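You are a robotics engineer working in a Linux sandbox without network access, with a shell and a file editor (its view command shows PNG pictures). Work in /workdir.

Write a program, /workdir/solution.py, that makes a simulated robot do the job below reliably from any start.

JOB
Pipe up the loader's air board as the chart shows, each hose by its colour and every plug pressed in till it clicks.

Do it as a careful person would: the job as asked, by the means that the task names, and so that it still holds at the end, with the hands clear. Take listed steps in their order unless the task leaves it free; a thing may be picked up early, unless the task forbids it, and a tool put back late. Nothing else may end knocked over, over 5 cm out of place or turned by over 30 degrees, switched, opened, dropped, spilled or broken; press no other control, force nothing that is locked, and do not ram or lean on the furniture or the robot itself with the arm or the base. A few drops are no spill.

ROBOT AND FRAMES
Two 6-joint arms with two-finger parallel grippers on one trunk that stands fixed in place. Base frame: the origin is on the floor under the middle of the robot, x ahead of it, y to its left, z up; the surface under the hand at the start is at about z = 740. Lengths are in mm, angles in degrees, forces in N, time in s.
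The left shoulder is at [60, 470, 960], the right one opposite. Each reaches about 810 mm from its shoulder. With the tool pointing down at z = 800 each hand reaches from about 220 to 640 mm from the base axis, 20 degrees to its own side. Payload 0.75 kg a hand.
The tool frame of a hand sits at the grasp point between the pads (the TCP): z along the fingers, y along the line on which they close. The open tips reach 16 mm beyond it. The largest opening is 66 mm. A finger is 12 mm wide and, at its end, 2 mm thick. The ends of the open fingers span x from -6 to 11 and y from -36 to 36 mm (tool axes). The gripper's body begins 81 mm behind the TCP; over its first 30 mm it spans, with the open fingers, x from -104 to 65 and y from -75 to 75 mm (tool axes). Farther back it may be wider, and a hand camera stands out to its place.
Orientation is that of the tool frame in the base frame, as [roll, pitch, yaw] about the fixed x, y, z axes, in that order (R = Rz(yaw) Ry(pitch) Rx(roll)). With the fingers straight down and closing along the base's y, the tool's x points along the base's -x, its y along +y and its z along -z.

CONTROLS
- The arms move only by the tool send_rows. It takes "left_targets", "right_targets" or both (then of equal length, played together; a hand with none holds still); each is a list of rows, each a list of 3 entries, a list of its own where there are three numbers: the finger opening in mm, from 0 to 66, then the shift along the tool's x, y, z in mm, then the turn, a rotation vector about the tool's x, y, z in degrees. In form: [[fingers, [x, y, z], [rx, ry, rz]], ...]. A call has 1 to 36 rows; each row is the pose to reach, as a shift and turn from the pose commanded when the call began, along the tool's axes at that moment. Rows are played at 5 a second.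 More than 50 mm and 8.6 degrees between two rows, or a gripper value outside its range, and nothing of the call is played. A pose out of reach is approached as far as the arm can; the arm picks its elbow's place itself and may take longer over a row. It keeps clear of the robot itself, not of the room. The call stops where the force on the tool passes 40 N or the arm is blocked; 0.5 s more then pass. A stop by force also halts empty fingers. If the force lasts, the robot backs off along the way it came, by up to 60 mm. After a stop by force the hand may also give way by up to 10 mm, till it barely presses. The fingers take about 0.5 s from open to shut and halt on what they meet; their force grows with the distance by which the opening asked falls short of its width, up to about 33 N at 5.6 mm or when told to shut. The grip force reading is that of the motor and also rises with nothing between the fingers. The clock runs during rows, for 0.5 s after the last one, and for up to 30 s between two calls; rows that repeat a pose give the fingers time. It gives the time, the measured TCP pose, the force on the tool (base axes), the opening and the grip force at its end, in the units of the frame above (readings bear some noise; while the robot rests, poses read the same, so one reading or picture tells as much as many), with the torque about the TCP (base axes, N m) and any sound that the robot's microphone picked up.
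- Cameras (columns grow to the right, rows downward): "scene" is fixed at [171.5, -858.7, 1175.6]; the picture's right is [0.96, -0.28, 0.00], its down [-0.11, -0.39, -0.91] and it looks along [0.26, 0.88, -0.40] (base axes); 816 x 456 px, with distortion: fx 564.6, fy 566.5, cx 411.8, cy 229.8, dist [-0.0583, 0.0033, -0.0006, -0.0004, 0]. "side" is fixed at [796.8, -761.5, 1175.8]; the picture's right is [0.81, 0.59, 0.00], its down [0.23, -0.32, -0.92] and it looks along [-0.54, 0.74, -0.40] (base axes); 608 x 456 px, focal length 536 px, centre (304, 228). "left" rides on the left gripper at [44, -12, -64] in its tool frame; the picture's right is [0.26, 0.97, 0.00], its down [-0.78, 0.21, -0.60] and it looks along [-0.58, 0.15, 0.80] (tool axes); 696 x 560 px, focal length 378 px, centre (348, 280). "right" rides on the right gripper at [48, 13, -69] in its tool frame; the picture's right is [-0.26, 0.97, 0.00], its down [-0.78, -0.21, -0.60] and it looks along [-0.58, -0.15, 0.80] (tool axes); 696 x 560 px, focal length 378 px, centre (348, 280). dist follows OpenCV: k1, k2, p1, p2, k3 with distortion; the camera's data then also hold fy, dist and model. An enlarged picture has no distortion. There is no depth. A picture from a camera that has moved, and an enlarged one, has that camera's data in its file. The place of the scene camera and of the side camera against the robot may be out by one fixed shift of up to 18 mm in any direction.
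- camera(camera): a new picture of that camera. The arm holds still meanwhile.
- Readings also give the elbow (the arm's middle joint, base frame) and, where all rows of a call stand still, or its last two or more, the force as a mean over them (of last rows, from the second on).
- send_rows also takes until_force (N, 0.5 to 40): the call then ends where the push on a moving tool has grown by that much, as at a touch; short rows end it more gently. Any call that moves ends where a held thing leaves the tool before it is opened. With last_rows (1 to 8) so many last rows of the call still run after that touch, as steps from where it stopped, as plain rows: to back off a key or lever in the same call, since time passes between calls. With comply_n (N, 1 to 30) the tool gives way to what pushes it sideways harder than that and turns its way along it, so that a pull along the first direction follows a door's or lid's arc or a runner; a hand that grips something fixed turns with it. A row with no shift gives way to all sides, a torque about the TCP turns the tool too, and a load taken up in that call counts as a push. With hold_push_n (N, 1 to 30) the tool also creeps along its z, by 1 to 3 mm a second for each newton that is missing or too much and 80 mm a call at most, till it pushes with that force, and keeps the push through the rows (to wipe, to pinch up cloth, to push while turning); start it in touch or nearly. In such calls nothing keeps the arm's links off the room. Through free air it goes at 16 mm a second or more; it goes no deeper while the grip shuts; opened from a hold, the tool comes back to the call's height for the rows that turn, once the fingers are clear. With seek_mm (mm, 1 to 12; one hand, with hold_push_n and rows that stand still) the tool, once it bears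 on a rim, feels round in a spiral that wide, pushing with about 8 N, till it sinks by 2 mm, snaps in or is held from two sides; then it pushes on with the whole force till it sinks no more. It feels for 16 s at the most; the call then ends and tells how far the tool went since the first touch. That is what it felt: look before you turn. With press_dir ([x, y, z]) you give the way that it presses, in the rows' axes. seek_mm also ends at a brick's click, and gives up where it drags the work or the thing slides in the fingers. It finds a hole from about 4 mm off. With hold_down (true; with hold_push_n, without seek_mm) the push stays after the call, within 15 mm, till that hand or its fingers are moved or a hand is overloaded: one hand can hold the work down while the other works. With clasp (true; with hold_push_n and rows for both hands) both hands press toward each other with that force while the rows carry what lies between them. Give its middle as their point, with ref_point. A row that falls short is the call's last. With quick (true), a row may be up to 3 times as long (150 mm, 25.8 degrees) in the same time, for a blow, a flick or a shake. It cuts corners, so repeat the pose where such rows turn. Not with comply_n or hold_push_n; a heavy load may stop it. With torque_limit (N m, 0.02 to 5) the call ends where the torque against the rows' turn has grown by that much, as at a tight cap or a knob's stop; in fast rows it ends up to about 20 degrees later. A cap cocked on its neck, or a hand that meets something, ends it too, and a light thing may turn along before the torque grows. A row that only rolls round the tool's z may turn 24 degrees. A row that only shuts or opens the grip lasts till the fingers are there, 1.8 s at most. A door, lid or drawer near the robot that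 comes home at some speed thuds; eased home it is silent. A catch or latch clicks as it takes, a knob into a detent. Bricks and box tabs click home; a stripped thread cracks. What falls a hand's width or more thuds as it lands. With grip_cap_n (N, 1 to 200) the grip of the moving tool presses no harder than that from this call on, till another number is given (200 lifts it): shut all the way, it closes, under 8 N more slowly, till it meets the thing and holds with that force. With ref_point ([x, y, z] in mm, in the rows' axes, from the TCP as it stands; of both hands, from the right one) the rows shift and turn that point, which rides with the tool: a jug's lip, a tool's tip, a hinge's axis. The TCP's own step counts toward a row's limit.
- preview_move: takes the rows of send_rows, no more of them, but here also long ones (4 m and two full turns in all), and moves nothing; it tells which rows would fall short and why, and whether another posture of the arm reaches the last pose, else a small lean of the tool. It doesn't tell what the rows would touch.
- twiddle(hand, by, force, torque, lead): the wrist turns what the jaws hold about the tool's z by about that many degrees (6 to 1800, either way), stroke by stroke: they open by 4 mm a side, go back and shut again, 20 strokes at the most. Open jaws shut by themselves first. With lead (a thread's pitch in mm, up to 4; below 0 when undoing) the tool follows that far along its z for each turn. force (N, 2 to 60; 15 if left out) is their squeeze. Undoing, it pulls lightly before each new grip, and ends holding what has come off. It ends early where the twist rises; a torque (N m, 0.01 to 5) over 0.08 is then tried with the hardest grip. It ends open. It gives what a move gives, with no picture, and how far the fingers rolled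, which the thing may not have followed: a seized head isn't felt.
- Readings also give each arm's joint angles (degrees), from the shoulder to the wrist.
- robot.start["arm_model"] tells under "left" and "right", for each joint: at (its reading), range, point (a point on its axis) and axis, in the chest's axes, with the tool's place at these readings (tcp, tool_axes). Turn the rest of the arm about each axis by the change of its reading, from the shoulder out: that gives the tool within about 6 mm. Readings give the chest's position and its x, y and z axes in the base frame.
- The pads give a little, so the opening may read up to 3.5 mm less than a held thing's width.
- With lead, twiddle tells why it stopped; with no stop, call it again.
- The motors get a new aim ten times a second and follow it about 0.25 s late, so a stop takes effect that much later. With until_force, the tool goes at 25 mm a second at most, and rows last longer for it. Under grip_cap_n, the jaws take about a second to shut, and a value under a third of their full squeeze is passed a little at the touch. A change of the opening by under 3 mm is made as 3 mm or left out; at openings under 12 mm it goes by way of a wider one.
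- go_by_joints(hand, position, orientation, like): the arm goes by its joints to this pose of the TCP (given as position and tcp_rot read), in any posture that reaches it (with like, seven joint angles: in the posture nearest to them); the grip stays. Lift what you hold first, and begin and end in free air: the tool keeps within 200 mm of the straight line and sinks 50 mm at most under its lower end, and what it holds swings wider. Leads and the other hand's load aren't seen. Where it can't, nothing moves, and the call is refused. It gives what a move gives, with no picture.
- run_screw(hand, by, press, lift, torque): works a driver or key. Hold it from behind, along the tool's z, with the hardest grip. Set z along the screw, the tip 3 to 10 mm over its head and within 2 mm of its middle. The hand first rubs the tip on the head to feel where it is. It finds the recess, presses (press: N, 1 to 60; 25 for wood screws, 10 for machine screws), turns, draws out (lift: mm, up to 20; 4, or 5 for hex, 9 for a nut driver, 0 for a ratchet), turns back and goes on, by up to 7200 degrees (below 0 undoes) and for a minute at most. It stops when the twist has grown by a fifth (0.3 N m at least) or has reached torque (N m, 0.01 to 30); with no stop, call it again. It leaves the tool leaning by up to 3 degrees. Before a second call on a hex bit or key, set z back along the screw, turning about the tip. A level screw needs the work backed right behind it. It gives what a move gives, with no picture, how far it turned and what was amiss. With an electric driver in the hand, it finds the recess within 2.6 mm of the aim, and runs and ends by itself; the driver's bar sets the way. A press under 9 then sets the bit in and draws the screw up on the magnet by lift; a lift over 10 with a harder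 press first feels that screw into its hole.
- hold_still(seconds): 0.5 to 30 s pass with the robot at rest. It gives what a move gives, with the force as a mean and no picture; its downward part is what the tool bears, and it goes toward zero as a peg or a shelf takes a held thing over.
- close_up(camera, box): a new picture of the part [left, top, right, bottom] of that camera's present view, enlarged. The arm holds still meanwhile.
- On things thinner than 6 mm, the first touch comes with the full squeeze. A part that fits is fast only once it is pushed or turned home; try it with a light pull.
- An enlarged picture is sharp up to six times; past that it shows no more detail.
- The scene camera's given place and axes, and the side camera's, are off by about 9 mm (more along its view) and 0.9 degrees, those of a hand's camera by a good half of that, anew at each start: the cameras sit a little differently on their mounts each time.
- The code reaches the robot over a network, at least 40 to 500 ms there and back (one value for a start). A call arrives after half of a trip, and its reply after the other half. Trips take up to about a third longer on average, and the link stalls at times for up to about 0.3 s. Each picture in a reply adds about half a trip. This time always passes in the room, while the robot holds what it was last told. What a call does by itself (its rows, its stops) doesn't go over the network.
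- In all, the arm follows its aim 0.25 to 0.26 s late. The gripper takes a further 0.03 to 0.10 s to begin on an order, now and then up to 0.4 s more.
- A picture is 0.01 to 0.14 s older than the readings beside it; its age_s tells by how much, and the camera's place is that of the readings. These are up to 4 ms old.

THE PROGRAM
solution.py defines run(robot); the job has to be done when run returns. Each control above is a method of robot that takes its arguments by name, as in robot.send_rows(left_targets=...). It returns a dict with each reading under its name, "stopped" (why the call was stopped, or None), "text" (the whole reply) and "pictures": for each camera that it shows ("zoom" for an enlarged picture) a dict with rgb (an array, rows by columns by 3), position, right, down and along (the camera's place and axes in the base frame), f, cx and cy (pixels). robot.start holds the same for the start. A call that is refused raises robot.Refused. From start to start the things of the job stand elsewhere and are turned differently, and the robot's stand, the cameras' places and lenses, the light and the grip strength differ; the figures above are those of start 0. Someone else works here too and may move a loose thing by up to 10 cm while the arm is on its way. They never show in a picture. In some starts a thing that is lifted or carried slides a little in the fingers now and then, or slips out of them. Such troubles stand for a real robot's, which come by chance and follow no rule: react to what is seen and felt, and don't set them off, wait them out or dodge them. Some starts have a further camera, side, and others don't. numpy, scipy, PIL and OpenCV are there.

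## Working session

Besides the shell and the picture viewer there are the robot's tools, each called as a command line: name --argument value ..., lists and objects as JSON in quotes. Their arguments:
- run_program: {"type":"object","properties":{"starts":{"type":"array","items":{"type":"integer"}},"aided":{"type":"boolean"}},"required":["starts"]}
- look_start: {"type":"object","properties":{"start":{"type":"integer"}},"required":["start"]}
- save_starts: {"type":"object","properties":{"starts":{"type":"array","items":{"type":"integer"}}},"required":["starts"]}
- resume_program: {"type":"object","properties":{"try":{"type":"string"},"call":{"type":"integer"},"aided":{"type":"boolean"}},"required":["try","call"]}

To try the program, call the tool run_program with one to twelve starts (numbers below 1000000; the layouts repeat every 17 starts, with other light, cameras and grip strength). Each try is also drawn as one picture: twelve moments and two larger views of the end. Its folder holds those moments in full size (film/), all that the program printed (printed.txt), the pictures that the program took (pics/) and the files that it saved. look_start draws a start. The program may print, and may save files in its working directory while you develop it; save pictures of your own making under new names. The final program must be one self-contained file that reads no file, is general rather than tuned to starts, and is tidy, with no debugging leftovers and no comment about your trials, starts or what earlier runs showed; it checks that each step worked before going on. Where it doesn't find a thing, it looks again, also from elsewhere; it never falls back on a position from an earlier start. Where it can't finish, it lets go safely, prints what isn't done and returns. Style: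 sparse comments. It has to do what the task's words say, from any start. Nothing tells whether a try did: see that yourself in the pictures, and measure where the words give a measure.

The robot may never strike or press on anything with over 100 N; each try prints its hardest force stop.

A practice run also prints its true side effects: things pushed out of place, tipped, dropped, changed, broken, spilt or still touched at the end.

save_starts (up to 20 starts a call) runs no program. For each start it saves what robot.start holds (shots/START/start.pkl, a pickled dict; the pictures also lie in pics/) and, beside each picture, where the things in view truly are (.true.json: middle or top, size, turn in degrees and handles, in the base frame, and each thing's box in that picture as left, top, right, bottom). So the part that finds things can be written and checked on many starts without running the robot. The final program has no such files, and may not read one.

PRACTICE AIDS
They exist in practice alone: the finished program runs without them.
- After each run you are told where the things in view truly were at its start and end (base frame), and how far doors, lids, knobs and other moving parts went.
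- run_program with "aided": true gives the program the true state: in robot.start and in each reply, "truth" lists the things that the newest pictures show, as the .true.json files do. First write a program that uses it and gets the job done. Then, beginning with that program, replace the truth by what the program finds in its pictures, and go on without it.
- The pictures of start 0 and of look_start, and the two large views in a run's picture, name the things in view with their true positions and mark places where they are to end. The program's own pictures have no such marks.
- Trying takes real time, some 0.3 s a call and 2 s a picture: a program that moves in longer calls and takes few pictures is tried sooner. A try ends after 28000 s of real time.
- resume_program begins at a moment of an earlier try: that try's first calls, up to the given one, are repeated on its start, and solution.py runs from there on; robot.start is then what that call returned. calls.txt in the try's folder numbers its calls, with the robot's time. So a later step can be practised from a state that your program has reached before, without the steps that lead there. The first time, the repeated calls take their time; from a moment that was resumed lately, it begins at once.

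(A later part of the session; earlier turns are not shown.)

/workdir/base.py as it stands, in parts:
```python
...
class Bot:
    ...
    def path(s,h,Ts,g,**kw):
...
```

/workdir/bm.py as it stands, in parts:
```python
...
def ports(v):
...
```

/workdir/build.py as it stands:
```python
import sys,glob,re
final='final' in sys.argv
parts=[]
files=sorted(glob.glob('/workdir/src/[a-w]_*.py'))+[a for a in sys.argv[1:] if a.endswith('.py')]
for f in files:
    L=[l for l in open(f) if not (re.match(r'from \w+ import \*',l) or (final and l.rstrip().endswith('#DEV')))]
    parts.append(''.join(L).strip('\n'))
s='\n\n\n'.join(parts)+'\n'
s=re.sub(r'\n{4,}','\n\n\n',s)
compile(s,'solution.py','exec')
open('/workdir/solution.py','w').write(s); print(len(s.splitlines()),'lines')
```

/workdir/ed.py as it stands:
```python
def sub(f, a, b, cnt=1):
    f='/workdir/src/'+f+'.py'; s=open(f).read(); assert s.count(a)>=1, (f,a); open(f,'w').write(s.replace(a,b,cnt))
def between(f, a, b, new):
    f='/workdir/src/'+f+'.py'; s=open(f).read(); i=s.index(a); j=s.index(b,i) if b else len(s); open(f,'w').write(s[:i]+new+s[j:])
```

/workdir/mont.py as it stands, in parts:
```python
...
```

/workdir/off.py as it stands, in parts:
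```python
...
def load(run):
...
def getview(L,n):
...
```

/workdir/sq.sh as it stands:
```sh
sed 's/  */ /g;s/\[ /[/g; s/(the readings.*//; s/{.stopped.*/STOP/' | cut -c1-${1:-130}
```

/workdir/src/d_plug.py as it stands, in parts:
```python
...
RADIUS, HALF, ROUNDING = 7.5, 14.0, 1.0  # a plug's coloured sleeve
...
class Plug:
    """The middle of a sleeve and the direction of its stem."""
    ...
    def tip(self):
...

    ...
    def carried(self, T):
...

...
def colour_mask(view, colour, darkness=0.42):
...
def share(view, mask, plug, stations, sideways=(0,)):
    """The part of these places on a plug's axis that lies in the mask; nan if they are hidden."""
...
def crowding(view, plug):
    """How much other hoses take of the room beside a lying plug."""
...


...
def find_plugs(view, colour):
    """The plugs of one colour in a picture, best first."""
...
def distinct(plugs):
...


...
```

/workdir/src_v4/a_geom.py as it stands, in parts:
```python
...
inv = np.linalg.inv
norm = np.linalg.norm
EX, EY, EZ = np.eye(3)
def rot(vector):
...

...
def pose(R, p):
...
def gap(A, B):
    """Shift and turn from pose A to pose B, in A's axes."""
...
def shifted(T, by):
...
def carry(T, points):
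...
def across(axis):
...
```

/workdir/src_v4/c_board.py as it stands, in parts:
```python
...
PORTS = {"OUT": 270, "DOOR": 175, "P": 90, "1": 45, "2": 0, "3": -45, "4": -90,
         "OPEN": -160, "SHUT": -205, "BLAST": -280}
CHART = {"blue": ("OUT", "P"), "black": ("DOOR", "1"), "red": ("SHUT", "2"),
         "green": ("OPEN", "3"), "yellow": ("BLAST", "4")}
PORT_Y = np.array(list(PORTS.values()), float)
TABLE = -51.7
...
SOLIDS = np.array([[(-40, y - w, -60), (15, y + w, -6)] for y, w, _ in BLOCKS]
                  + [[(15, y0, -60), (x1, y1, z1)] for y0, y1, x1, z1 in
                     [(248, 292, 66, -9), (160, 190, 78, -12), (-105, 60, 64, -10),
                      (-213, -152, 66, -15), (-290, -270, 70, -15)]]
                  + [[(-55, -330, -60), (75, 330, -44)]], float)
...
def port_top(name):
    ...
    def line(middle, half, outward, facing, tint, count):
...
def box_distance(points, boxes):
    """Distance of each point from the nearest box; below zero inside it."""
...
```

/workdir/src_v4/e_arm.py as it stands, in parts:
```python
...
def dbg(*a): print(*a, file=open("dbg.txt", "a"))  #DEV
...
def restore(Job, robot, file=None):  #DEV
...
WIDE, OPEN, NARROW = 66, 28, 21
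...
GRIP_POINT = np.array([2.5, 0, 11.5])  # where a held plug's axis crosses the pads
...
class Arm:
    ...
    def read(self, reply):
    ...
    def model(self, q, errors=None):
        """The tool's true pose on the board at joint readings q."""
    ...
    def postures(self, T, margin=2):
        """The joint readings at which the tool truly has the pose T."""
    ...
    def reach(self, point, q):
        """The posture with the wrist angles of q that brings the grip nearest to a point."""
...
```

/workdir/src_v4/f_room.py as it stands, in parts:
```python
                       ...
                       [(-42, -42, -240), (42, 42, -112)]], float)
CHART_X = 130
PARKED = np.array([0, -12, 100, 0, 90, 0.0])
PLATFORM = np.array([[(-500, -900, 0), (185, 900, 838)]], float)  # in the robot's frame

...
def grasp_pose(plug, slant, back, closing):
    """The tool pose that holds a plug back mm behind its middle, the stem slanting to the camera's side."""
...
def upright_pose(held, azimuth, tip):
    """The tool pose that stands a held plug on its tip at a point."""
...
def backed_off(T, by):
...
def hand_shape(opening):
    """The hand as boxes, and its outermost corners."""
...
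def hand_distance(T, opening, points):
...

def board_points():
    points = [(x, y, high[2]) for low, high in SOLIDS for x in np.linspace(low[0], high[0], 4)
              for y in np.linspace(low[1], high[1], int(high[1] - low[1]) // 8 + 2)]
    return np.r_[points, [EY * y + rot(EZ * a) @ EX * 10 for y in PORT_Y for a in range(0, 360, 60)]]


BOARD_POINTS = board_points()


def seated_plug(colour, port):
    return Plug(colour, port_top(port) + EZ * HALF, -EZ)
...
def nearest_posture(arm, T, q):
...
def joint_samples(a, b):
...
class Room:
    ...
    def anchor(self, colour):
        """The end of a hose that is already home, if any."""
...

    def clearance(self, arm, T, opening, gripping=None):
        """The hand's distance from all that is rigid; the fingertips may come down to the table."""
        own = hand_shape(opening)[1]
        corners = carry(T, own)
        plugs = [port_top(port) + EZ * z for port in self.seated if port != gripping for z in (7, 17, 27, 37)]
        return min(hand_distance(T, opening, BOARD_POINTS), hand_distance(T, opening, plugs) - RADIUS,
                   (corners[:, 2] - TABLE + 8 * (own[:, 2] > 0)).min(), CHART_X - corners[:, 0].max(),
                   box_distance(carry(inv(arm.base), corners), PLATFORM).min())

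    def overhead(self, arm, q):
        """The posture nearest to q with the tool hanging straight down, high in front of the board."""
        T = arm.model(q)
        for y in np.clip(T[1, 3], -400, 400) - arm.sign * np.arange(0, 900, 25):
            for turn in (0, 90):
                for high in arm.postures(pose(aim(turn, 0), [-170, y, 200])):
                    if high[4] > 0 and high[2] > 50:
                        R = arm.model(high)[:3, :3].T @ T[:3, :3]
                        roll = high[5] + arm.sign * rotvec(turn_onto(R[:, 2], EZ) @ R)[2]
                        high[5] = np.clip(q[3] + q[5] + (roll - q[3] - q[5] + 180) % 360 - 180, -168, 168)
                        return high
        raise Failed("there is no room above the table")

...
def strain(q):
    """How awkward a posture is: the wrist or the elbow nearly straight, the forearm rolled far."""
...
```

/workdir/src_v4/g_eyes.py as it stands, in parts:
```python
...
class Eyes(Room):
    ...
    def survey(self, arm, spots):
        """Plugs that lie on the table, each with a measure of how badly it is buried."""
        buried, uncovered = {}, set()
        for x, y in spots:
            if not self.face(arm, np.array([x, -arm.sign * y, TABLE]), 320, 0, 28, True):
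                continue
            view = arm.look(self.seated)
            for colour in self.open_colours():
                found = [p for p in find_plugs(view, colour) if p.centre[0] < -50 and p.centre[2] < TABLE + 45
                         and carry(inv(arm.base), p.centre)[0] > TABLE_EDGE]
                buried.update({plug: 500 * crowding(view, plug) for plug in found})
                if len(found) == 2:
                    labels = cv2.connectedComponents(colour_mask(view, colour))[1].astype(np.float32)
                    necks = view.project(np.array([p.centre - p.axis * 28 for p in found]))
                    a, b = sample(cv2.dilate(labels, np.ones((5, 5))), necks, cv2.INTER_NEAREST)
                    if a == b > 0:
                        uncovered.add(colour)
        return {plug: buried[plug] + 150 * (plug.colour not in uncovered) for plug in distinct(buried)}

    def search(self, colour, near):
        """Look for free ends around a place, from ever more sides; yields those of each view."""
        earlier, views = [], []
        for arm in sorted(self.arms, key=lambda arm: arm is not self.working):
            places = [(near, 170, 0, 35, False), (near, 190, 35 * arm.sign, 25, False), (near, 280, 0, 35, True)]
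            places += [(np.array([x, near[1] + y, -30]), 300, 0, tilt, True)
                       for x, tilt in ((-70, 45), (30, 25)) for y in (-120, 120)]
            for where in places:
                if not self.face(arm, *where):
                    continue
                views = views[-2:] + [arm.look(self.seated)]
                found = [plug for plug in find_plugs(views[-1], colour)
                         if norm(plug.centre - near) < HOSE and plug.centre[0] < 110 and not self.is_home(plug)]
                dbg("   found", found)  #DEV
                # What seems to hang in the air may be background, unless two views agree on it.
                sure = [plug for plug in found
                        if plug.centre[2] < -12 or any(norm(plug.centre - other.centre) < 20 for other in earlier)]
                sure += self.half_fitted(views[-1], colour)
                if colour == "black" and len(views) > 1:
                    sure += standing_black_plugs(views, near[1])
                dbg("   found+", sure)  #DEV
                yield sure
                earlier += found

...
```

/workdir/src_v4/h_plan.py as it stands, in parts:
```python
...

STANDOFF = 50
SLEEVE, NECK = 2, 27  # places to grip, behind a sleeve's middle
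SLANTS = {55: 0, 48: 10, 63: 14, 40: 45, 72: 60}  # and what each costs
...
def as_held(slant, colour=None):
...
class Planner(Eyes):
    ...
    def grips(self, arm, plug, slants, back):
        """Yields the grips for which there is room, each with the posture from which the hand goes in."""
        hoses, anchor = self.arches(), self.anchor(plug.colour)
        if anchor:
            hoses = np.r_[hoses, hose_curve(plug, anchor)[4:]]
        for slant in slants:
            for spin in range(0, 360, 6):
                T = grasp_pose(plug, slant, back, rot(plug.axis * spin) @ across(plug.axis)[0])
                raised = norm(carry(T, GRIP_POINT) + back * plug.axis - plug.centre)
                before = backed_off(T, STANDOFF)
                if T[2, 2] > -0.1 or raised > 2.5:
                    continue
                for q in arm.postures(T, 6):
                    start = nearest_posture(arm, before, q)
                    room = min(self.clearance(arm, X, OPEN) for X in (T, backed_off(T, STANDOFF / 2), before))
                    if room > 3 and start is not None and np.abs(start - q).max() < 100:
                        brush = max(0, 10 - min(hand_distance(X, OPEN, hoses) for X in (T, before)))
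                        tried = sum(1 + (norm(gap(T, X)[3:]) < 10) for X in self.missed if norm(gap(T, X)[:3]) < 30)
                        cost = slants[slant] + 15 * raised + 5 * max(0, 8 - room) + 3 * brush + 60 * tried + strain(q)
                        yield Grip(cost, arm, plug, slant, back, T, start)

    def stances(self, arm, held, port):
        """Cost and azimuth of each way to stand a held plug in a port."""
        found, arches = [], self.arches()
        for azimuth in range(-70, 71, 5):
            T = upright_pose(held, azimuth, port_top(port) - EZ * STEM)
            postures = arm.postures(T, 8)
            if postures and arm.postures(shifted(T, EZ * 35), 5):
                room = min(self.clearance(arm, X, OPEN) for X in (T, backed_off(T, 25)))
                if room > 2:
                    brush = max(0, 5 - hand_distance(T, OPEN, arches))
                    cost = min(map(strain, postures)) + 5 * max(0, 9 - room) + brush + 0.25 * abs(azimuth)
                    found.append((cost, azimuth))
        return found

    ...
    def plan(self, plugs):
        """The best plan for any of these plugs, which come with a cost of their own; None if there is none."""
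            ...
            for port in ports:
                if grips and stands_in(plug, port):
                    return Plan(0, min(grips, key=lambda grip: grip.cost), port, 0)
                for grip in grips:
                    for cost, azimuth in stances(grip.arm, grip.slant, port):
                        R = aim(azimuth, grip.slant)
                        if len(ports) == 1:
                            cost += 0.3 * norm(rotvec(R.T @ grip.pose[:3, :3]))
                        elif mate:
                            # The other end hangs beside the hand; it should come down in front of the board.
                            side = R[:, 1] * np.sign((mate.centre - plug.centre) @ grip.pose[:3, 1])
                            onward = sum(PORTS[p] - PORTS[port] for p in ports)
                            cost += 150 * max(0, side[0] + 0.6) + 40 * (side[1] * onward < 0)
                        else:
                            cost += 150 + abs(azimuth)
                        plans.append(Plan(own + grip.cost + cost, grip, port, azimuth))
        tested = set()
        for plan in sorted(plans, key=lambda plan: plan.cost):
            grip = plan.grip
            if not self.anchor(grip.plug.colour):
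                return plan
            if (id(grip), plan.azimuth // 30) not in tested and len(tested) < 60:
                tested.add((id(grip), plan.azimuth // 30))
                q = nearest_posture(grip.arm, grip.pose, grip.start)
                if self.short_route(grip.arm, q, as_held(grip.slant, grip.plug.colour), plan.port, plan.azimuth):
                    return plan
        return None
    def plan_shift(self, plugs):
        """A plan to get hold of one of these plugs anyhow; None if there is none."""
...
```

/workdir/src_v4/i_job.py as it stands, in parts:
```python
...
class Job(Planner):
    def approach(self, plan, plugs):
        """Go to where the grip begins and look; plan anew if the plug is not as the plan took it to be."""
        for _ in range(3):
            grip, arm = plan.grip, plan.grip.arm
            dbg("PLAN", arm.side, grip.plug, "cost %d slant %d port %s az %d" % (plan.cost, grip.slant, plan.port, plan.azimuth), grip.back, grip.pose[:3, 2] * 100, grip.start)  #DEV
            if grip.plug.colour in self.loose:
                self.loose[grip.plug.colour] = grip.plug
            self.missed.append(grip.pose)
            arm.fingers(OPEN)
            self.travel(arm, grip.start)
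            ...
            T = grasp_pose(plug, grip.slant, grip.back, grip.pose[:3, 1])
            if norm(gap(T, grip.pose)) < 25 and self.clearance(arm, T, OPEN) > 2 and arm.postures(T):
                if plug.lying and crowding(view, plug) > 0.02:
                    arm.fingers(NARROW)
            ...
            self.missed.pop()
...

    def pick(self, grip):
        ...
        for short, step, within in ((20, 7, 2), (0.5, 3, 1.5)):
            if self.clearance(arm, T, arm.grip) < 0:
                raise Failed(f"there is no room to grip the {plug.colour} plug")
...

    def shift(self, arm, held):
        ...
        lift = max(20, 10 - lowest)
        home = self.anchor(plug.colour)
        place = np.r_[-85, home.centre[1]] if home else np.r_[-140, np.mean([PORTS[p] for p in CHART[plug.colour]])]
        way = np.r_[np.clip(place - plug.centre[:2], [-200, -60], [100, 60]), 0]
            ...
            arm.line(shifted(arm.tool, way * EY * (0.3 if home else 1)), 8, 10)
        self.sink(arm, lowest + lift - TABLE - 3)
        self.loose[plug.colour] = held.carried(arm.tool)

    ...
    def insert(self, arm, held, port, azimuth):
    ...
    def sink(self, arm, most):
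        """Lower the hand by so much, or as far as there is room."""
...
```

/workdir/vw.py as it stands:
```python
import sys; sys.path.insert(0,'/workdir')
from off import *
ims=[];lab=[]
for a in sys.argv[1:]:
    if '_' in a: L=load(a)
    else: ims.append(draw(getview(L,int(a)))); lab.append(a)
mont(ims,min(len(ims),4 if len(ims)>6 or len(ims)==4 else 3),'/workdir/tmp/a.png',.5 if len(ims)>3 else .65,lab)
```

```bash
cd /workdir && python3 - <<'E'
from ed import *
between('i_job','        home = self.anchor(plug.colour)\n        place','        self.sink(arm, lowest','''        x, most = (-120, 130) if self.anchor(plug.colour) else (-140, 60)  # a fixed hose springs part of the way back
        place = [x, np.mean([PORTS[port] for port in CHART[plug.colour]])]
        way = np.clip(place - plug.centre[:2], [-200, -most], [100, most])
        arm.line(shifted(arm.tool, EZ * lift), 6, 10)
        for leg in EX * way[0], EY * way[1]:
            with suppress(Failed):
                for _ in range(4):
                    if self.clearance(arm, shifted(arm.tool, leg / 4), OPEN) > 0:
                        arm.line(shifted(arm.tool, leg / 4), 8, 10)
''')
sub('g_eyes','cv2.connectedComponents(colour_mask(view, colour))','cv2.connectedComponents(colour_mask(view, colour, 0.54))')
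E
python3 build.py; for s in 62 1716; do grep -A8 -m1 'SEATED DOOR' runs/028_start$s/dbg.txt | grep checkp; done; cat > tmp/z9.py <<'E'
import sys; sys.path.insert(0,'/workdir')
import off
from off import *
import glob
from multiprocessing import Pool
def one(d):
    lines=open(d+'/dbg.txt').read().split('\n'); L=load(d.split('/')[-1]); looks=[]; ns=[]
    for l in lines:
        if l.startswith('   look'): looks.append(int(l.split()[1]))
        if l.startswith('PLAN'): break
    V=[getview(L,n) for n in looks]; s=''; hi=0
    for c in CHART:
        F=[[p for p in find_plugs(v,c) if -310<p.centre[0]<-50 and p.centre[2]<-7] for v in V]
        s+='%d'%len(distinct(sum(F,[])))
        if c=='black':
            for v,f in zip(V,F):
                val=v.rgb.max(2); ref=np.percentile(val[::4,::4],85)
                for p in f: hi=max(hi,np.nanmax([share(v,val,p,(-8,0,8),(k,)) for k in range(-4,5)])/ref)
    return '%s %d:%s %.2f'%(d[-9:].split('t')[-1],len(V),s,hi)
with Pool(2) as P:
    print(' | '.join(P.map(one,sorted(glob.glob('/workdir/runs/02[6-8]_*')))))
E
python3 tmp/z9.py
```

```text
1602 lines
checkpoint 393
checkpoint 533
35 3:22202 0.46 | 38 3:32202 0.33 | 39 3:32212 0.49 | 43 3:22202 0.44 | 44 6:22222 0.47 | 45 3:22212 0.49 | 46 6:22222 0.49 | 51 3:22202 0.43 | 52 3:22202 0.50 | 53 3:22222 0.38 | 54 3:12222 0.46 | 55 3:22202 0.36 | 56 3:22212 0.48 | 57 3:22102 0.52 | 58 3:22212 0.41 | 59 3:22202 0.47 | 64 3:22202 0.46 | 65 6:22222 0.46 | 66 3:22212 0.47 | 1703 3:12222 0.48 | 1705 3:32212 0.46 | 1709 3:22202 0.40 | 1710 3:22202 0.45 | 1711 3:22102 0.47 | 1712 3:22212 0.41 | 1716 3:22202 0.49 | 60 3:22202 0.40 | 61 3:22202 0.50 | 62 3:22212 0.45 | 63 3:22212 0.39 | 67 6:22222 0.47
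```

```bash
cd /workdir && echo /workdir/runs/028_start1716/cp533.pkl > resume.txt; sed -n 531,535p runs/028_start1716/calls.txt | cut -c1-100
```

```text
531 1160.9 s send_rows
532 1163.7 s send_rows
533 1166.3 s send_rows
534 1168.4 s send_rows
535 1171.1 s send_rows
```

resume_program --try "028_start1716" --call 533

```text
start 1716: the program ran to its end; ended at 3226 s after 734 calls; force stops 4, the hardest at 47 N; side effects: none; picture: runs/029_start1716/film.png
truly, at the start (base frame, mm): blue air hose middle [311.0, 18.0, 744.0]; blue hose plug middle [386.0, 94.0, 747.0], turned -71.0 degrees; blue hose plug middle [416.0, 3.0, 747.0], turned -71.0 degrees; black air hose middle [284.0, 182.0, 744.0]; black hose plug middle [365.0, 249.0, 747.0], turned -77.0 degrees; black hose plug middle [386.0, 155.0, 747.0], turned -77.0 degrees; red air hose middle [378.0, -281.0, 744.0]; red hose plug middle [452.0, -205.0, 747.0], turned -71.0 degrees; red hose plug middle [483.0, -296.0, 747.0], turned -71.0 degrees; green air hose middle [295.0, -455.0, 744.0]; green hose plug middle [365.0, -375.0, 747.0], turned -68.0 degrees; green hose plug middle [401.0, -463.0, 747.0], turned -68.0 degrees; yellow air hose middle [360.0, -140.0, 744.0]; yellow hose plug middle [424.0, -55.0, 747.0], turned -64.0 degrees; yellow hose plug middle [466.0, -142.0, 747.0], turned -64.0 degrees
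truly, at the end (base frame, mm): blue air hose middle [603.0, 76.0, 886.0]; blue hose plug middle [585.0, -9.0, 804.0], turned 47.0 degrees; blue hose plug middle [585.0, 170.0, 804.0], turned 44.0 degrees; black air hose middle [590.0, 134.0, 863.0]; black hose plug middle [585.0, 76.0, 804.0], turned 93.0 degrees; black hose plug middle [545.0, 121.0, 767.0], turned 103.0 degrees; red air hose middle [591.0, -202.0, 886.0]; red hose plug middle [585.0, -304.0, 804.0], turned 124.0 degrees; red hose plug middle [585.0, -101.0, 804.0], turned 130.0 degrees; green air hose middle [569.0, -216.0, 885.0]; green hose plug middle [585.0, -145.0, 804.0], turned 74.0 degrees; green hose plug middle [585.0, -260.0, 804.0], turned 60.0 degrees; yellow air hose middle [591.0, -283.0, 889.0]; yellow hose plug middle [585.0, -379.0, 804.0], turned 126.0 degrees; yellow hose plug middle [585.0, -190.0, 804.0], turned 121.0 degrees
Setback: the black plug is not where it was.
Setback: the black plug is not where it was.
No loose plug is found that can be gripped.
Setback: row 7 (left hand): the force on the tool passed its limit at.
No loose plug is found that can be gripped.
No loose plug is found that can be gripped.
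Setback: row 6 (left hand): the force on the tool passed its limit at.
Setback: row 6 (left hand): the force on the tool passed its limit at.
Setback: row 6 (left hand): the force on the tool passed its limit at.
No loose plug is found that can be gripped.
open: ['black']
```

```bash
cd /workdir && grep '^PLAN\|^!!' runs/029_start1716/dbg.txt | sed 's/  */ /g;s/\[ /[/g; s/> <.*//; s/ az \([-0-9]*\) \([0-9]*\) \(\[[^]]*\]\).*/ az \1 \2 \3/; s/black //g' | cut -c1-115 | head -12; sed -n 1,60p runs/029_start1716/dbg.txt | grep 'look\|follow\|PLAN' | sed 's/met.*//' | sh sq.sh 60 | tr '\n' ';'; python3 vw.py 029_start1716 1 2 5 6 7 8
```

```text
PLAN left <[-52.4 236.7 -26. ] [-35 -35 -87] 0.89> cost -87 slant 55 port None az 0 2 [53.1 -6.8 -84.5]
PLAN left <[-54. 220.4 -24.6] [-27 -37 -89] 0.83> cost -20 slant 72 port None az 0 2 [82.5 -12. -55.2]
PLAN left <[-53.9 220.1 -24.8] [-27 -36 -89] 0.87> cost 56 slant 72 port None az 0 2 [78.8 6.9 -61.2]
PLAN left <[-49.5 223. -29.7] [-43 -47 -77] 0.68> cost 81 slant 72 port None az 0 2 [71.9 -25.9 -64.5]
PLAN left <[-52.2 228.9 -28.3] [-33 -40 -85] 0.86> cost 56 slant 40 port None az 0 27 [26.8 -9.4 -95.9]
PLAN left <[-53.7 222.8 -25.1] [-29 -36 -88] 0.87> cost 110 slant 72 port None az 0 2 [81.6 -30.9 -48.9]
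PLAN left <[-53.3 221.7 -26.4] [-31 -41 -86] 0.87> cost 148 slant 25 port None az 0 27 [4.8 -18.8 -98.1]
!! FAILED the plug is not where it was
PLAN left <[-51.7 269.1 -27.1] [-36 -13 -93] 0.75> cost -72 slant 72 port None az 0 2 [77.4 1.1 -63.3]
PLAN left <[-53.2 221.8 -26.8] [-29 -42 -86] 0.80> cost 180 slant 72 port None az 0 2 [77.8 1.7 -62.8]
PLAN left <[-53.7 219.6 -25.5] [-30 -40 -87] 0.83> cost 215 slant 25 port None az 0 27 [10.1 -25.5 -96.2]
PLAN left <[-51.5 221.1 -31.4] [-37 -48 -80] 0.81> cost 380 slant 72 port None az 0 27 [66.3 8.6 -74.3]
 look 0 left ; look 1 left ; look 2 left ;PLAN left <black [-52.4 236.7 -26. ] [-35 -35 -87] 0.89> cos; look 3 left ; follow 1211.1 4 [-1 1 -1 -1 -1 1] [-4 -11 17 110 -29 -76] [; look 4 left ; follow 1215.0 6 [-1 1 -1 -1 -1 1] [-6 -6 3 77 -24 -18] [-0.; look 5 left ; follow 1221.1 10 [-1 -1 -1 1 1 -1] [0 55 -5 -36 34 1] [-0.5; follow 1222.9 2 [1 -1 1 -1 -1 1] [-12 -3 15 37 3 -13] [-0.5; follow 1224.8 2 [1 -1 1 -1 -1 1] [-3 -8 22 -26 -25 27] [-0.; follow 1226.5 2 [1 -1 1 -1 -1 1] [13 17 -54 27 46 -7] [0.6 ; follow 1228.3 2 [1 -1 1 -1 -1 1] [-9 -17 4 9 -3 -20] [0.5 0; follow 1230.3 3 [1 1 -1 1 1 -1] [-1 1 -18 16 5 -62] [0.5 -0; follow 1232.3 3 [1 1 -1 1 1 -1] [5 12 -37 17 55 -41] [0.1 -; follow 1234.3 3 [1 1 -1 1 1 -1] [2 -5 37 -36 -18 52] [-0.4 ; follow 1236.3 3 [1 1 -1 1 1 -1] [3 50 -59 -14 26 24] [0.9 -; follow 1239.1 7 [1 1 -1 -1 -1 1] [7 -26 -27 -62 42 43] [1.8; follow 1243.7 6 [1 -1 1 1 1 1] [19 62 -38 -27 -10 60] [-0.6; look 6 left ; look 7 left ; look 8 left ;
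```

View /workdir/tmp/a.png

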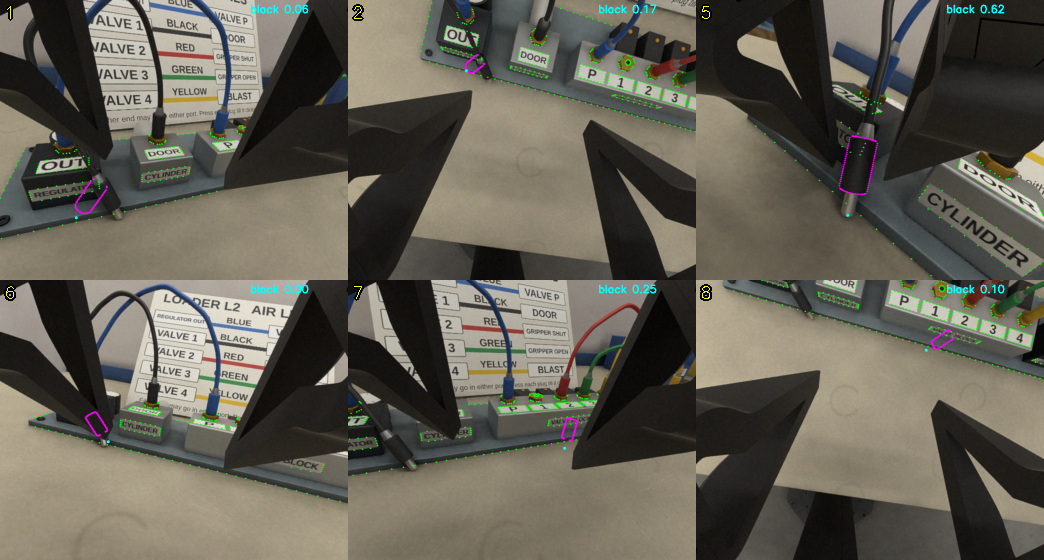

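```bash
cd /workdir && cat > tmp/z10.py <<'E'
import sys; sys.path.insert(0,'/workdir')
from off import *
import collections
def why_route(self, arm, q, held, port, azimuth):
        start, anchor, arches = arm.model(q), self.anchor(held.colour), self.arches()
        plug = held.carried(start)
        lifted = shifted(start, EZ * max(15, 20 - min(plug.tip[2], plug.centre[2] - 15)))
        goal = upright_pose(held, azimuth, port_top(port) + [-40, 0, 22])
        first = nearest_posture(arm, lifted, q)
        if first is None or np.abs(first - q).max() > 120: return 'lift'
        out=[]
        for last in sorted(arm.postures(goal, 8), key=lambda p: norm(p - first) + 3 * strain(p))[:1]:
            for front in (-50, -85, -120):
                places = np.linspace(carry(lifted, GRIP_POINT), carry(goal, GRIP_POINT), 5)
                places[1:-1, 0] = np.minimum(places[1:-1, 0], front)
                route = [arm.reach(*stop) for stop in zip(places, np.linspace(first, last, 5))]
                poses = [arm.model(p) for a, b in zip(route, route[1:]) for p in joint_samples(a, b)]
                points = np.concatenate([carry(T, [held.tip, held.centre]) for T in poses])
                out.append([points[:, 2].min(), norm(points - anchor.centre, axis=1).max(), norm(points[:, None] - arches, axis=2).min(initial=99), min(self.clearance(arm, T, 14) for T in poses)])
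        return np.array(out).astype(int).tolist()
for cp,P in (('028_start1716/cp533',Plug('black',np.array([-51.6,236.8,-28.]),np.array([-.31,-.35,-.88]))),('028_start62/cp393',Plug('black',np.array([-47.6,138.2,-25.1]),np.array([-.54,.27,-.8])))):
    job=restore(Job,None,'/workdir/runs/%s.pkl'%cp); print(cp,job.seated.keys())
    for arm in job.arms:
        G=list(job.grips(arm,P,SLANTS,SLEEVE)); print(arm.side,collections.Counter(g.slant for g in G))
        for s in SLANTS:
            st=job.stances(arm,as_held(s),'1'); print('  ',s,[(a,int(c)) for c,a in st][::2])
            g=min([g for g in G if g.slant==s],key=lambda g:g.cost,default=None)
            if g and st: print('     ',why_route(job,arm,nearest_posture(arm,g.pose,g.start),as_held(s,'black'),'1',min(st)[1]))
    arm=job.arms[0]
    print([(az,int(job.clearance(arm,upright_pose(as_held(63),az,port_top('1')-EZ*13),OPEN)),int(job.clearance(arm,upright_pose(as_held(63),az,port_top('1')-EZ*13),NARROW)),[q.astype(int).tolist() for q in arm.postures(upright_pose(as_held(63),az,port_top('1')-EZ*13),0)][:1]) for az in range(-50,1,10)])
    for s in (55,72):
      r=[]
      for spin in range(0,360,15):
        T=grasp_pose(P,s,2,rot(P.axis*spin)@across(P.axis)[0])
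        if T[2,2]<-.1 and arm.postures(T,6): r.append(((T[:3,2]*100).astype(int).tolist(),[int(job.clearance(arm,backed_off(T,b),OPEN)) for b in (0,25,50)]))
      print(s,r)
E
python3 tmp/z10.py | sh sq.sh 420
```

```text
028_start1716/cp533 dict_keys(['SHUT', '2', 'BLAST', '4', 'OUT', 'P', 'OPEN', '3', 'DOOR'])
left Counter({55: 18, 63: 17, 48: 16, 72: 14, 40: 7})
 55 []
 48 []
 63 []
 40 []
 72 []
right Counter()
 55 [(-5, 16), (5, 6), (15, 26)]
 48 [(-5, 28), (5, 13), (15, 27)]
 63 [(-5, 6), (5, 1), (15, 24)]
 40 [(-5, 50), (5, 27), (15, 32)]
 72 [(0, 0), (10, 5), (20, 33)]
[(-50, -12, -12, [[42, 61, 56, 93, 6, -96]]), (-40, -7, -7, [[45, 61, 56, -88, 5, 91]]), (-30, -1, 0, [[48, 63, 52, -77, 17, 85]]), (-20, 3, 6, [[51, 67, 44, -68, 30, 82]]), (-10, 6, 9, []), (0, 10, 9, [])]
55 [([37, 27, -88], [1, 11, 27]), ([49, 9, -86], [9, 16, 27]), ([57, -9, -81], [6, 18, 27]), ([60, -29, -74], [5, 19, 27]), ([57, -48, -65], [4, 13, 27]), ([49, -66, -56], [-1, 6, 20]), ([37, -80, -45], [-7, -1, 9]), ([21, -90, -36], [-10, -3, 0]), ([2, -96, -27], [-18, -11, -4])]
72 [([54, 43, -71], [1, 11, 27]), ([68, 23, -68], [8, 20, 27]), ([77, 1, -62], [5, 23, 27]), ([80, -21, -54], [5, 21, 27]), ([77, -44, -44], [-2, 9, 20]), ([68, -64, -33], [-12, -4, 4]), ([54, -81, -21], [-22, -17, -11]), ([35, -92, -10], [-31, -29, -26])]
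028_start62/cp393 dict_keys(['4', 'BLAST', 'OUT', 'P', 'SHUT', '2', 'DOOR'])
left Counter()
 55 [(-20, 34), (-10, 19), (0, 17)]
 48 [(-20, 35), (-10, 27), (0, 29)]
 63 [(-20, 34), (-10, 13), (0, 11)]
 40 [(-20, 44), (-10, 43)]
 72 [(-20, 33), (-10, 5)]
right Counter()
 55 [(0, 10), (10, 17), (20, 34)]
 48 [(0, 19), (10, 22), (20, 34)]
 63 [(0, 5), (10, 12), (20, 34)]
 40 [(0, 43), (10, 34), (20, 39)]
 72 [(5, 1), (15, 20)]
[(-50, -12, -12, [[44, 49, 82, 151, 16, -158]]), (-40, -7, -7, [[47, 49, 82, -161, 15, 162]]), (-30, -1, 0, [[51, 50, 80, -125, 21, 134]]), (-20, 3, 6, [[54, 52, 75, -103, 29, 119]]), (-10, 6, 9, [[57, 56, 67, -89, 39, 111]]), (0, 10, 9, [[59, 61, 56, -78, 51, 105]])]
55 [([27, -13, -95], [-4, 3, 27]), ([16, -31, -93], [-1, 0, 18]), ([1, -46, -88], [-6, -4, 3]), ([-15, -57, -80], [-15, -13, -3]), ([-33, -62, -70], [-15, -12, -11]), ([38, 26, -88], [0, 9, 27]), ([35, 6, -93], [-1, 7, 27])]
72 [([51, -25, -81], [-4, 6, 27]), ([37, -46, -80], [-1, 0, 20]), ([20, -63, -74], [-6, -2, 10]), ([1, -75, -65], [-7, -16, -4]), ([-19, -82, -53], [-23, -11, -15]), ([61, 44, -65], [1, 11, 27]), ([63, 21, -74], [1, 15, 27]), ([59, -2, -80], [0, 10, 27])]
```

```bash
cd /workdir && grep -m1 -B14 -A4 '^!! stop' runs/029_start1716/dbg.txt | grep -v guess | sed 's/{.stopped.*}/STOP/' | sh sq.sh 170; grep -A1 '^!! stop' runs/029_start1716/dbg.txt runs/028_start1716/dbg.txt -h | grep -v stop | sh sq.sh; grep -m1 -B8 '^!! stop' runs/028_start1716/dbg.txt | grep -v guess | sed 's/{.stopped.*}/STOP/' | sh sq.sh 170
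```

```text
 swing left [41.8 21.2 122.2 33.1 -14.7 34.2] [0. 0. -0.3 -2. 0.9 1.2]
 swing left [35.1 33.7 109. 13.1 -12.7 49.3] [0. 0.3 -0.1 -3.3 0.1 3.2]
 look 106 left met 0.78 [-0.1 0.4 0.1 0. 0. 0.1]
 sight 106 <black [-38.8 222.2 -23.2] [-32 -60 -73] 0.68> <black [2. -2.5 58.6] [85 13 51] 0.68>
PLAN left <black [-38.8 222.2 -23.2] [-32 -60 -73] 0.68> cost 556 slant 72 port None az 0 2 [80. -42.2 -42.6] [38.6 38.5 115.7 18. -38.8 35.8]
 swing left [38.6 38.5 115.7 18. -38.8 35.8] [0. -0.1 -0.3 -0.7 0.7 0.5]
 look 107 left met 0.69 [-0.1 0.1 0. 0.1 0.1 -0. ]
 sight 107 <black [-39.7 222.4 -22.8] [-37 -59 -72] 0.83> <black [3.1 2.3 60.6] [96 -1 27] 0.83>
 follow 2326.3 4 [-1 1 -1 -1 1 1] [51 -2 -24 5 58 41] [-2.6 -4.8 -0.2]
 follow 2327.7 0 [-1 0 1 -1 -1 -1] [11 20 -6 -47 -15 35] [-1. -1.6 -1.2]
 follow 2329.1 0 [-1 -1 1 1 1 -1] [12 22 5 17 21 -38] [-1.7 0. -3.3]
 look 108 left met 0.64 [-0.3 0. -0.2 -0. 0. -0. ]
 sight 108 <black [-39.6 222.4 -22.8] [-36 -60 -72] 0.85> <black [1.1 -2. 32.1] [95 -1 33] 0.85>
 reply 2331.8 STOP [1.2 -0.1 -0.7]
!! stop stopped in row 7 (left hand): the force on the tool passed its limit at 42 N 
 follow 2331.8 6 [-1 1 -1 1 1 -1] [21 -140 202 -41 49 4] [-8.8 2.6 1.2]
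!! FAILED row 7 (left hand): the force on the tool passed its limit at
 follow 2334.4 6 [1 -1 1 1 -1 1] [-16 22 -18 -99 0 17] [0.4 -0.8 -0.9]
checkpoint 970
 follow 2331.8 6 [-1 1 -1 1 1 -1] [21 -140 202 -41 49 4] [-8.8 2.6 1.2]
--
 follow 2860.3 6 [-1 1 -1 -1 1 1] [52 -130 249 90 -136 -30] [-9.2 2.8 3.3]
--
 swing left [52.9 24.1 100.6 -40.1 42. 79.8] [-0.2 -0.5 -0.6 0.2 0.2 0. ]
--
 follow 2919.0 6 [-1 1 -1 -1 1 1] [37 -155 263 44 -110 -13] [-9.2 3.5 4.1]
--
 follow 2976.6 6 [-1 1 -1 1 1 -1] [43 -110 212 -78 -47 163] [-10.4 0.4 0.6]
--
 swing left [52.9 24.1 100.6 -40.2 41.9 79.9] [0.3 -0.7 0.1 -0.4 -0. 0.6]
--
 follow 1828.8 10 [-1 -1 -1 1 1 -1] [-26 15 -18 75 -8 -149] [1.4 1. -0.7]
 sight 214 <black [-52.4 225.2 -28.5] [-28 -44 -85] 0.67> <black [23.3 3.2 77.4] [83 2 55] 0.67>
 follow 1820.0 4 [-1 1 -1 1 1 -1] [9 -18 23 -31 -3 53] [-1.1 -0.3 0.6]
 look 215 left met 0.73 [-0.1 0.1 -0. 0. -0.1 -0. ]
 sight 215 <black [-52.4 225.3 -28.5] [-29 -44 -85] 0.68> <black [24.2 0.8 48.1] [83 1 56] 0.68>
 follow 1823.6 6 [-1 1 -1 1 -1 -1] [-4 -19 25 7 5 -16] [-0.6 1.2 0.4]
 look 216 left met 0.70 [-0.1 -0. 0.1 -0. 0. 0. ]
 sight 216 <black [-52.5 225.3 -28.4] [-30 -44 -85] 0.65> <black [24.9 -1.2 28.3] [82 0 57] 0.65>
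 reply 1825.4 STOP [-13.6 10.5 5.8]
!! stop stopped in row 1 (left hand): the force on the tool passed its limit at 40 N 
```

```bash
cd /workdir && cat > tmp/z11.py <<'E'
import sys; sys.path.insert(0,'/workdir')
from off import *
L=load('029_start1716'); v=getview(L,108)
job=restore(Job,None,'/workdir/runs/029_start1716/cp970.pkl'); arm=job.arms[0]
for d in (0,5,10,15,20):
    T=backed_off(v.tool,-d); own=hand_shape(28)[1]; c=carry(T,own); i=c[:,2].argmin()
    loc=carry(inv(T),BOARD_POINTS); bd=box_distance(loc,hand_shape(28)[0])
    print(d,own[i],c[i],'%.1f'%bd.min(),BOARD_POINTS[bd.argmin()],'%.1f'%box_distance(c,SOLIDS).min(),c[box_distance(c,SOLIDS).argmin()])
E
python3 tmp/z11.py | sh sq.sh; python3 vw.py 029_start1716 108 028_start1716 216
```

```text
0 [62. 26. -56.] [-144.6 254.4 -37. ] 11.7 [-55. 242.5 -44. ] 8.7 [-48.7 245. -24.8]
5 [62. 26. -56.] [-140.8 252.2 -39.3] 9.6 [-55. 242.5 -44. ] 4.9 [-44.9 242.8 -27.1]
10 [62. 26. -56.] [-137. 249.9 -41.6] 6.0 [-55. 242.5 -44. ] 1.0 [-41. 240.6 -29.4]
15 [62. 26. -56.] [-133.2 247.7 -43.9] 5.1 [-55. 242.5 -44. ] 1.7 [-37.2 238.3 -31.7]
20 [62. 26. -56.] [-129.3 245.5 -46.2] 1.3 [-55. 242.5 -44. ] 2.5 [-41.5 207. -19.4]
```

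View /workdir/tmp/a.png

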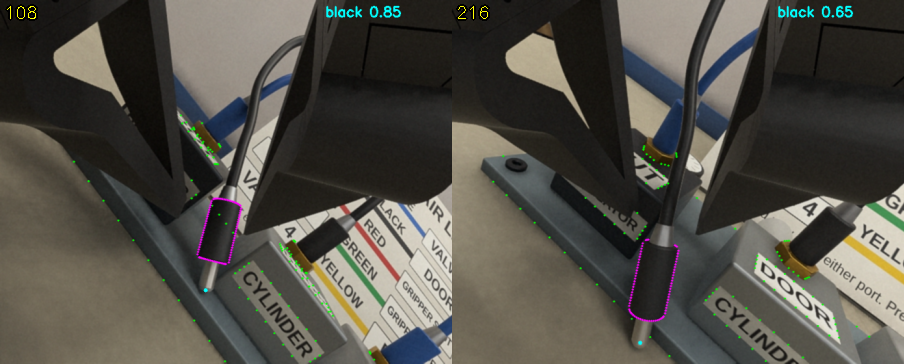

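```bash
cd /workdir && grep -n "gripping" src/*.py | cut -c1-80; python3 - <<'E'
from ed import *
between('f_room','def board_points','BOARD_POINTS =','''def board_points():
    """Points on the tops of the board's parts, their front corners and the nuts."""
    points = [EY * y + rot(EZ * a) @ EX * 10 for y in PORT_Y for a in range(0, 360, 60)]
    for (x0, y0, _), (x1, y1, top) in SOLIDS:
        points += [(x, y, top) for x in np.linspace(x0, x1, 4) for y in np.linspace(y0, y1, int(y1 - y0) // 8 + 2)]
        points += [(x0, y, z) for y in (y0, y1) for z in np.arange(-40, top, 6)]
    return np.array(points)


''')
between('f_room','    def clearance(','    def overhead','''    def clearance(self, arm, T, opening):
        """The hand's distance from all that is rigid; the fingertips may come down to the table."""
        own = hand_shape(opening)[1]
        corners = carry(T, own)
        plugs = [port_top(port) + EZ * z for port in self.seated for z in (7, 17, 27, 37)]
        return min(hand_distance(T, opening, BOARD_POINTS), box_distance(corners, SOLIDS).min(),
                   hand_distance(T, opening, plugs) - RADIUS,
                   (corners[:, 2] - TABLE + 8 * (own[:, 2] > 0)).min(), CHART_X - corners[:, 0].max(),
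                   box_distance(carry(inv(arm.base), corners), PLATFORM).min())

    def room_to_grip(self, arm, T, opening):
        """The least clearance on the hand's straight way in."""
        return min(self.clearance(arm, backed_off(T, by), opening) for by in (0, 8, 16, 28, STANDOFF))

''')
sub('f_room','CHART_X = 130\n','CHART_X = 130\nSTANDOFF = 50\n')
sub('h_plan','STANDOFF = 50\n','')
sub('h_plan','''                    room = min(self.clearance(arm, X, OPEN) for X in (T, backed_off(T, STANDOFF / 2), before))
                    if room > 3 and''','''                    room = self.room_to_grip(arm, T, NARROW)
                    if room > 1.5 and''')
sub('h_plan','5 * max(0, 8 - room) + 3 * brush','8 * max(0, 8 - room) + 3 * brush')
sub('h_plan','''            postures = arm.postures(T, 8)
            if postures and arm.postures(shifted(T, EZ * 35), 5):''','''            postures = arm.postures(T, 4)
            if postures and arm.postures(shifted(T, EZ * 35), 4):''')
sub('h_plan','''                    found.append((cost, azimuth))''','''                    found.append((cost + 100 * (not arm.postures(T, 8)), azimuth))''')
sub('i_job','''            if norm(gap(T, grip.pose)) < 25 and self.clearance(arm, T, OPEN) > 2 and arm.postures(T):
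                if plug.lying and crowding(view, plug) > 0.02:''','''            if norm(gap(T, grip.pose)) < 25 and self.room_to_grip(arm, T, NARROW) > 0.5 and arm.postures(T):
                if self.room_to_grip(arm, T, OPEN) < 4 or plug.lying and crowding(view, plug) > 0.02:''')
sub('i_job','if self.clearance(arm, T, arm.grip) < 0:','if self.clearance(arm, T, arm.grip) < -0.5:')
between('i_job','        x, most = (-120','        self.sink(arm, lowest','''        x, most = (-100, 20) if self.anchor(plug.colour) else (-140, 60)
        place = [x, np.mean([PORTS[port] for port in CHART[plug.colour]])]
        way = np.clip(place - plug.centre[:2], [-200, -most], [100, most])
        arm.line(shifted(arm.tool, EZ * lift), 6, 10)
        arm.line(shifted(arm.tool, EX * way[0]), 8, 10)
        with suppress(Failed):
            arm.line(shifted(arm.tool, EY * way[1]), 8, 10)
''')
sub('g_eyes','yield sure','yield distinct(sure)')
E
python3 build.py; cat > tmp/z12.py <<'E'
import sys; sys.path.insert(0,'/workdir')
from off import *
import time
A=np.array
for cp,Ps in (('028_start1716/cp533',[([-51.6,236.8,-28.],[-.31,-.35,-.88]),([-52,221,-29.],[-.33,-.48,-.81]),([-39.6,222.4,-22.8],[-.36,-.6,-.72])]),('028_start62/cp393',[([-47.6,138.2,-25.1],[-.54,.27,-.8]),([-55,155.2,-33.1],[-.53,.54,-.65]),([-55.4,153.2,-33.6],[-.57,.54,-.62])])):
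    job=restore(Job,None,'/workdir/runs/%s.pkl'%cp); print(job.arms[0].high)
    for c,a in Ps:
        t=time.time(); p=job.plan({Plug('black',A(c),A(a)):0}); print(c,p and (p.grip.arm.side,int(p.cost),p.grip.slant,p.azimuth,job.room_to_grip(p.grip.arm,p.grip.pose,NARROW).round(1)),'%.1f'%(time.time()-t))
E
python3 tmp/z12.py
```

```text
src/f_room.py:126:    def clearance(self, arm, T, opening, gripping=None):
src/f_room.py:130:        plugs = [port_top(port) + EZ * z for port in self.seat
1608 lines
[175.  70. 178. 175. 126. 175.]
[-51.6, 236.8, -28.0] None 0.7
[-52, 221, -29.0] None 0.6
[-39.6, 222.4, -22.8] None 0.5
[175.  70. 178. 175. 126. 175.]
[-47.6, 138.2, -25.1] None 0.6
[-55, 155.2, -33.1] ('left', 85, 63, -5, np.float64(2.2)) 0.6
[-55.4, 153.2, -33.6] ('left', 108, 63, -5, np.float64(1.5)) 0.5
```

```bash
cd /workdir && python3 - <<'E'
from ed import *
sub('h_plan','''            postures = arm.postures(T, 4)
            if postures and arm.postures(shifted(T, EZ * 35), 4):''','''            postures = arm.postures(T, 8)
            if postures and arm.postures(shifted(T, EZ * 35), 5):''')
sub('h_plan','''found.append((cost + 100 * (not arm.postures(T, 8)), azimuth))''','''found.append((cost, azimuth))''')
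between('h_plan','                        elif mate:','                        plans.append','''                        elif mate:
                            # The other end hangs beside the hand; it should come down in front of the board,
                            # and toward its own port, above all if the other arm has to take it there.
                            side = R[:, 1] * np.sign((mate.centre - plug.centre) @ grip.pose[:3, 1])
                            other = ports[ports[0] == port]
                            cost += 150 * max(0, side[0] + 0.6)
                            if side[1] * (PORTS[other] - PORTS[port]) < 0:
                                cost += 40 if stances(grip.arm, 55, other) else 400 * abs(side[1])
                        else:
                            cost += 150 + abs(azimuth)
''')
E
python3 build.py; cat > tmp/z13.py <<'E'
import sys; sys.path.insert(0,'/workdir')
from off import *
from multiprocessing import Pool
A=np.array
def one(a):
    cp,col,x,y=a
    job=restore(Job,None,'/workdir/runs/%s.pkl'%cp); job.loose={}; job.missed=[]
    job.seated={p:c for c,ps in CHART.items() for p in ps if c!=col}; out=[]
    for ang in range(0,360,45):
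        R=rot(EZ*ang); ps={Plug(col,A([x,y,-44.2])+R[:,1]*s*42,R[:,0]):0 for s in (-1,1)}
        p=job.plan(ps); out.append('%s%s:%d'%(p.grip.arm.side[0],p.port[:2],p.cost) if p else 'SHIFT' if job.plan_shift(ps) else 'NONE')
    return '%s %s %d %d  '%(cp[9:13],col,x,y)+' '.join(out)
with Pool(2) as P:
    for r in P.map(one,[(cp,c,x,y) for cp in ('028_start1716/cp533','028_start62/cp393') for c,ys in (('black',(110,250)),('green',(-100,-250))) for y in ys for x in (-140,-210)]): print(r)
E
time python3 tmp/z13.py
```

```text
1611 lines
1716 black -140 110  lDO:43 r1:79 r1:75 r1:107 SHIFT lDO:38 lDO:28 lDO:28
1716 black -210 110  lDO:31 r1:87 r1:75 r1:75 lDO:76 lDO:28 lDO:28 lDO:29
1716 black -140 250  lDO:28 lDO:30 lDO:93 lDO:109 lDO:131 lDO:28 lDO:28 lDO:59
1716 black -210 250  lDO:28 lDO:28 lDO:35 lDO:35 lDO:28 lDO:28 lDO:28 lDO:64
1716 green -140 -100  rOP:52 rOP:70 rOP:52 rOP:87 rOP:186 rOP:84 rOP:52 rOP:52
1716 green -210 -100  rOP:68 rOP:61 rOP:52 rOP:66 rOP:66 rOP:54 rOP:52 rOP:66
1716 green -140 -250  rOP:55 rOP:52 rOP:52 rOP:79 SHIFT rOP:66 rOP:52 rOP:52
1716 green -210 -250  rOP:78 rOP:52 rOP:52 rOP:52 rOP:66 rOP:52 rOP:52 rOP:66
62/c black -140 110  lDO:24 lDO:68 r1:73 r1:108 lDO:92 lDO:24 lDO:19 lDO:30
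62/c black -210 110  SHIFT lDO:38 r1:73 r1:73 lDO:24 lDO:19 lDO:20 lDO:101
62/c black -140 250  lDO:24 lDO:19 lDO:24 lDO:77 lDO:131 lDO:19 lDO:19 lDO:46
62/c black -210 250  SHIFT lDO:24 lDO:19 lDO:24 lDO:24 lDO:19 lDO:19 lDO:80
62/c green -140 -100  rOP:66 rOP:70 rOP:52 rOP:87 rOP:186 rOP:86 rOP:53 rOP:52
62/c green -210 -100  SHIFT rOP:77 rOP:52 rOP:66 rOP:66 rOP:57 rOP:52 rOP:77
62/c green -140 -250  rOP:82 rOP:53 rOP:52 rOP:77 SHIFT rOP:66 rOP:52 rOP:52
62/c green -210 -250  SHIFT rOP:77 rOP:52 rOP:52 rOP:66 rOP:52 rOP:52 rOP:87
real	0m33.180s
user	1m3.691s
sys	0m0.072s
```

```bash
cd /workdir && python3 - <<'E'
from ed import *
sub('i_job','else (-140, 60)','else (-165 + 35 * plug.axis[0], 60)')
E
python3 build.py final && python3 lint.py; python3 build.py
```

```text
1537 lines
overhead unused local {'self'}
lock_on unused local {'self'}
push unused local {'self'}
let_go unused local {'self'}
undefined set()
[]
1611 lines
```

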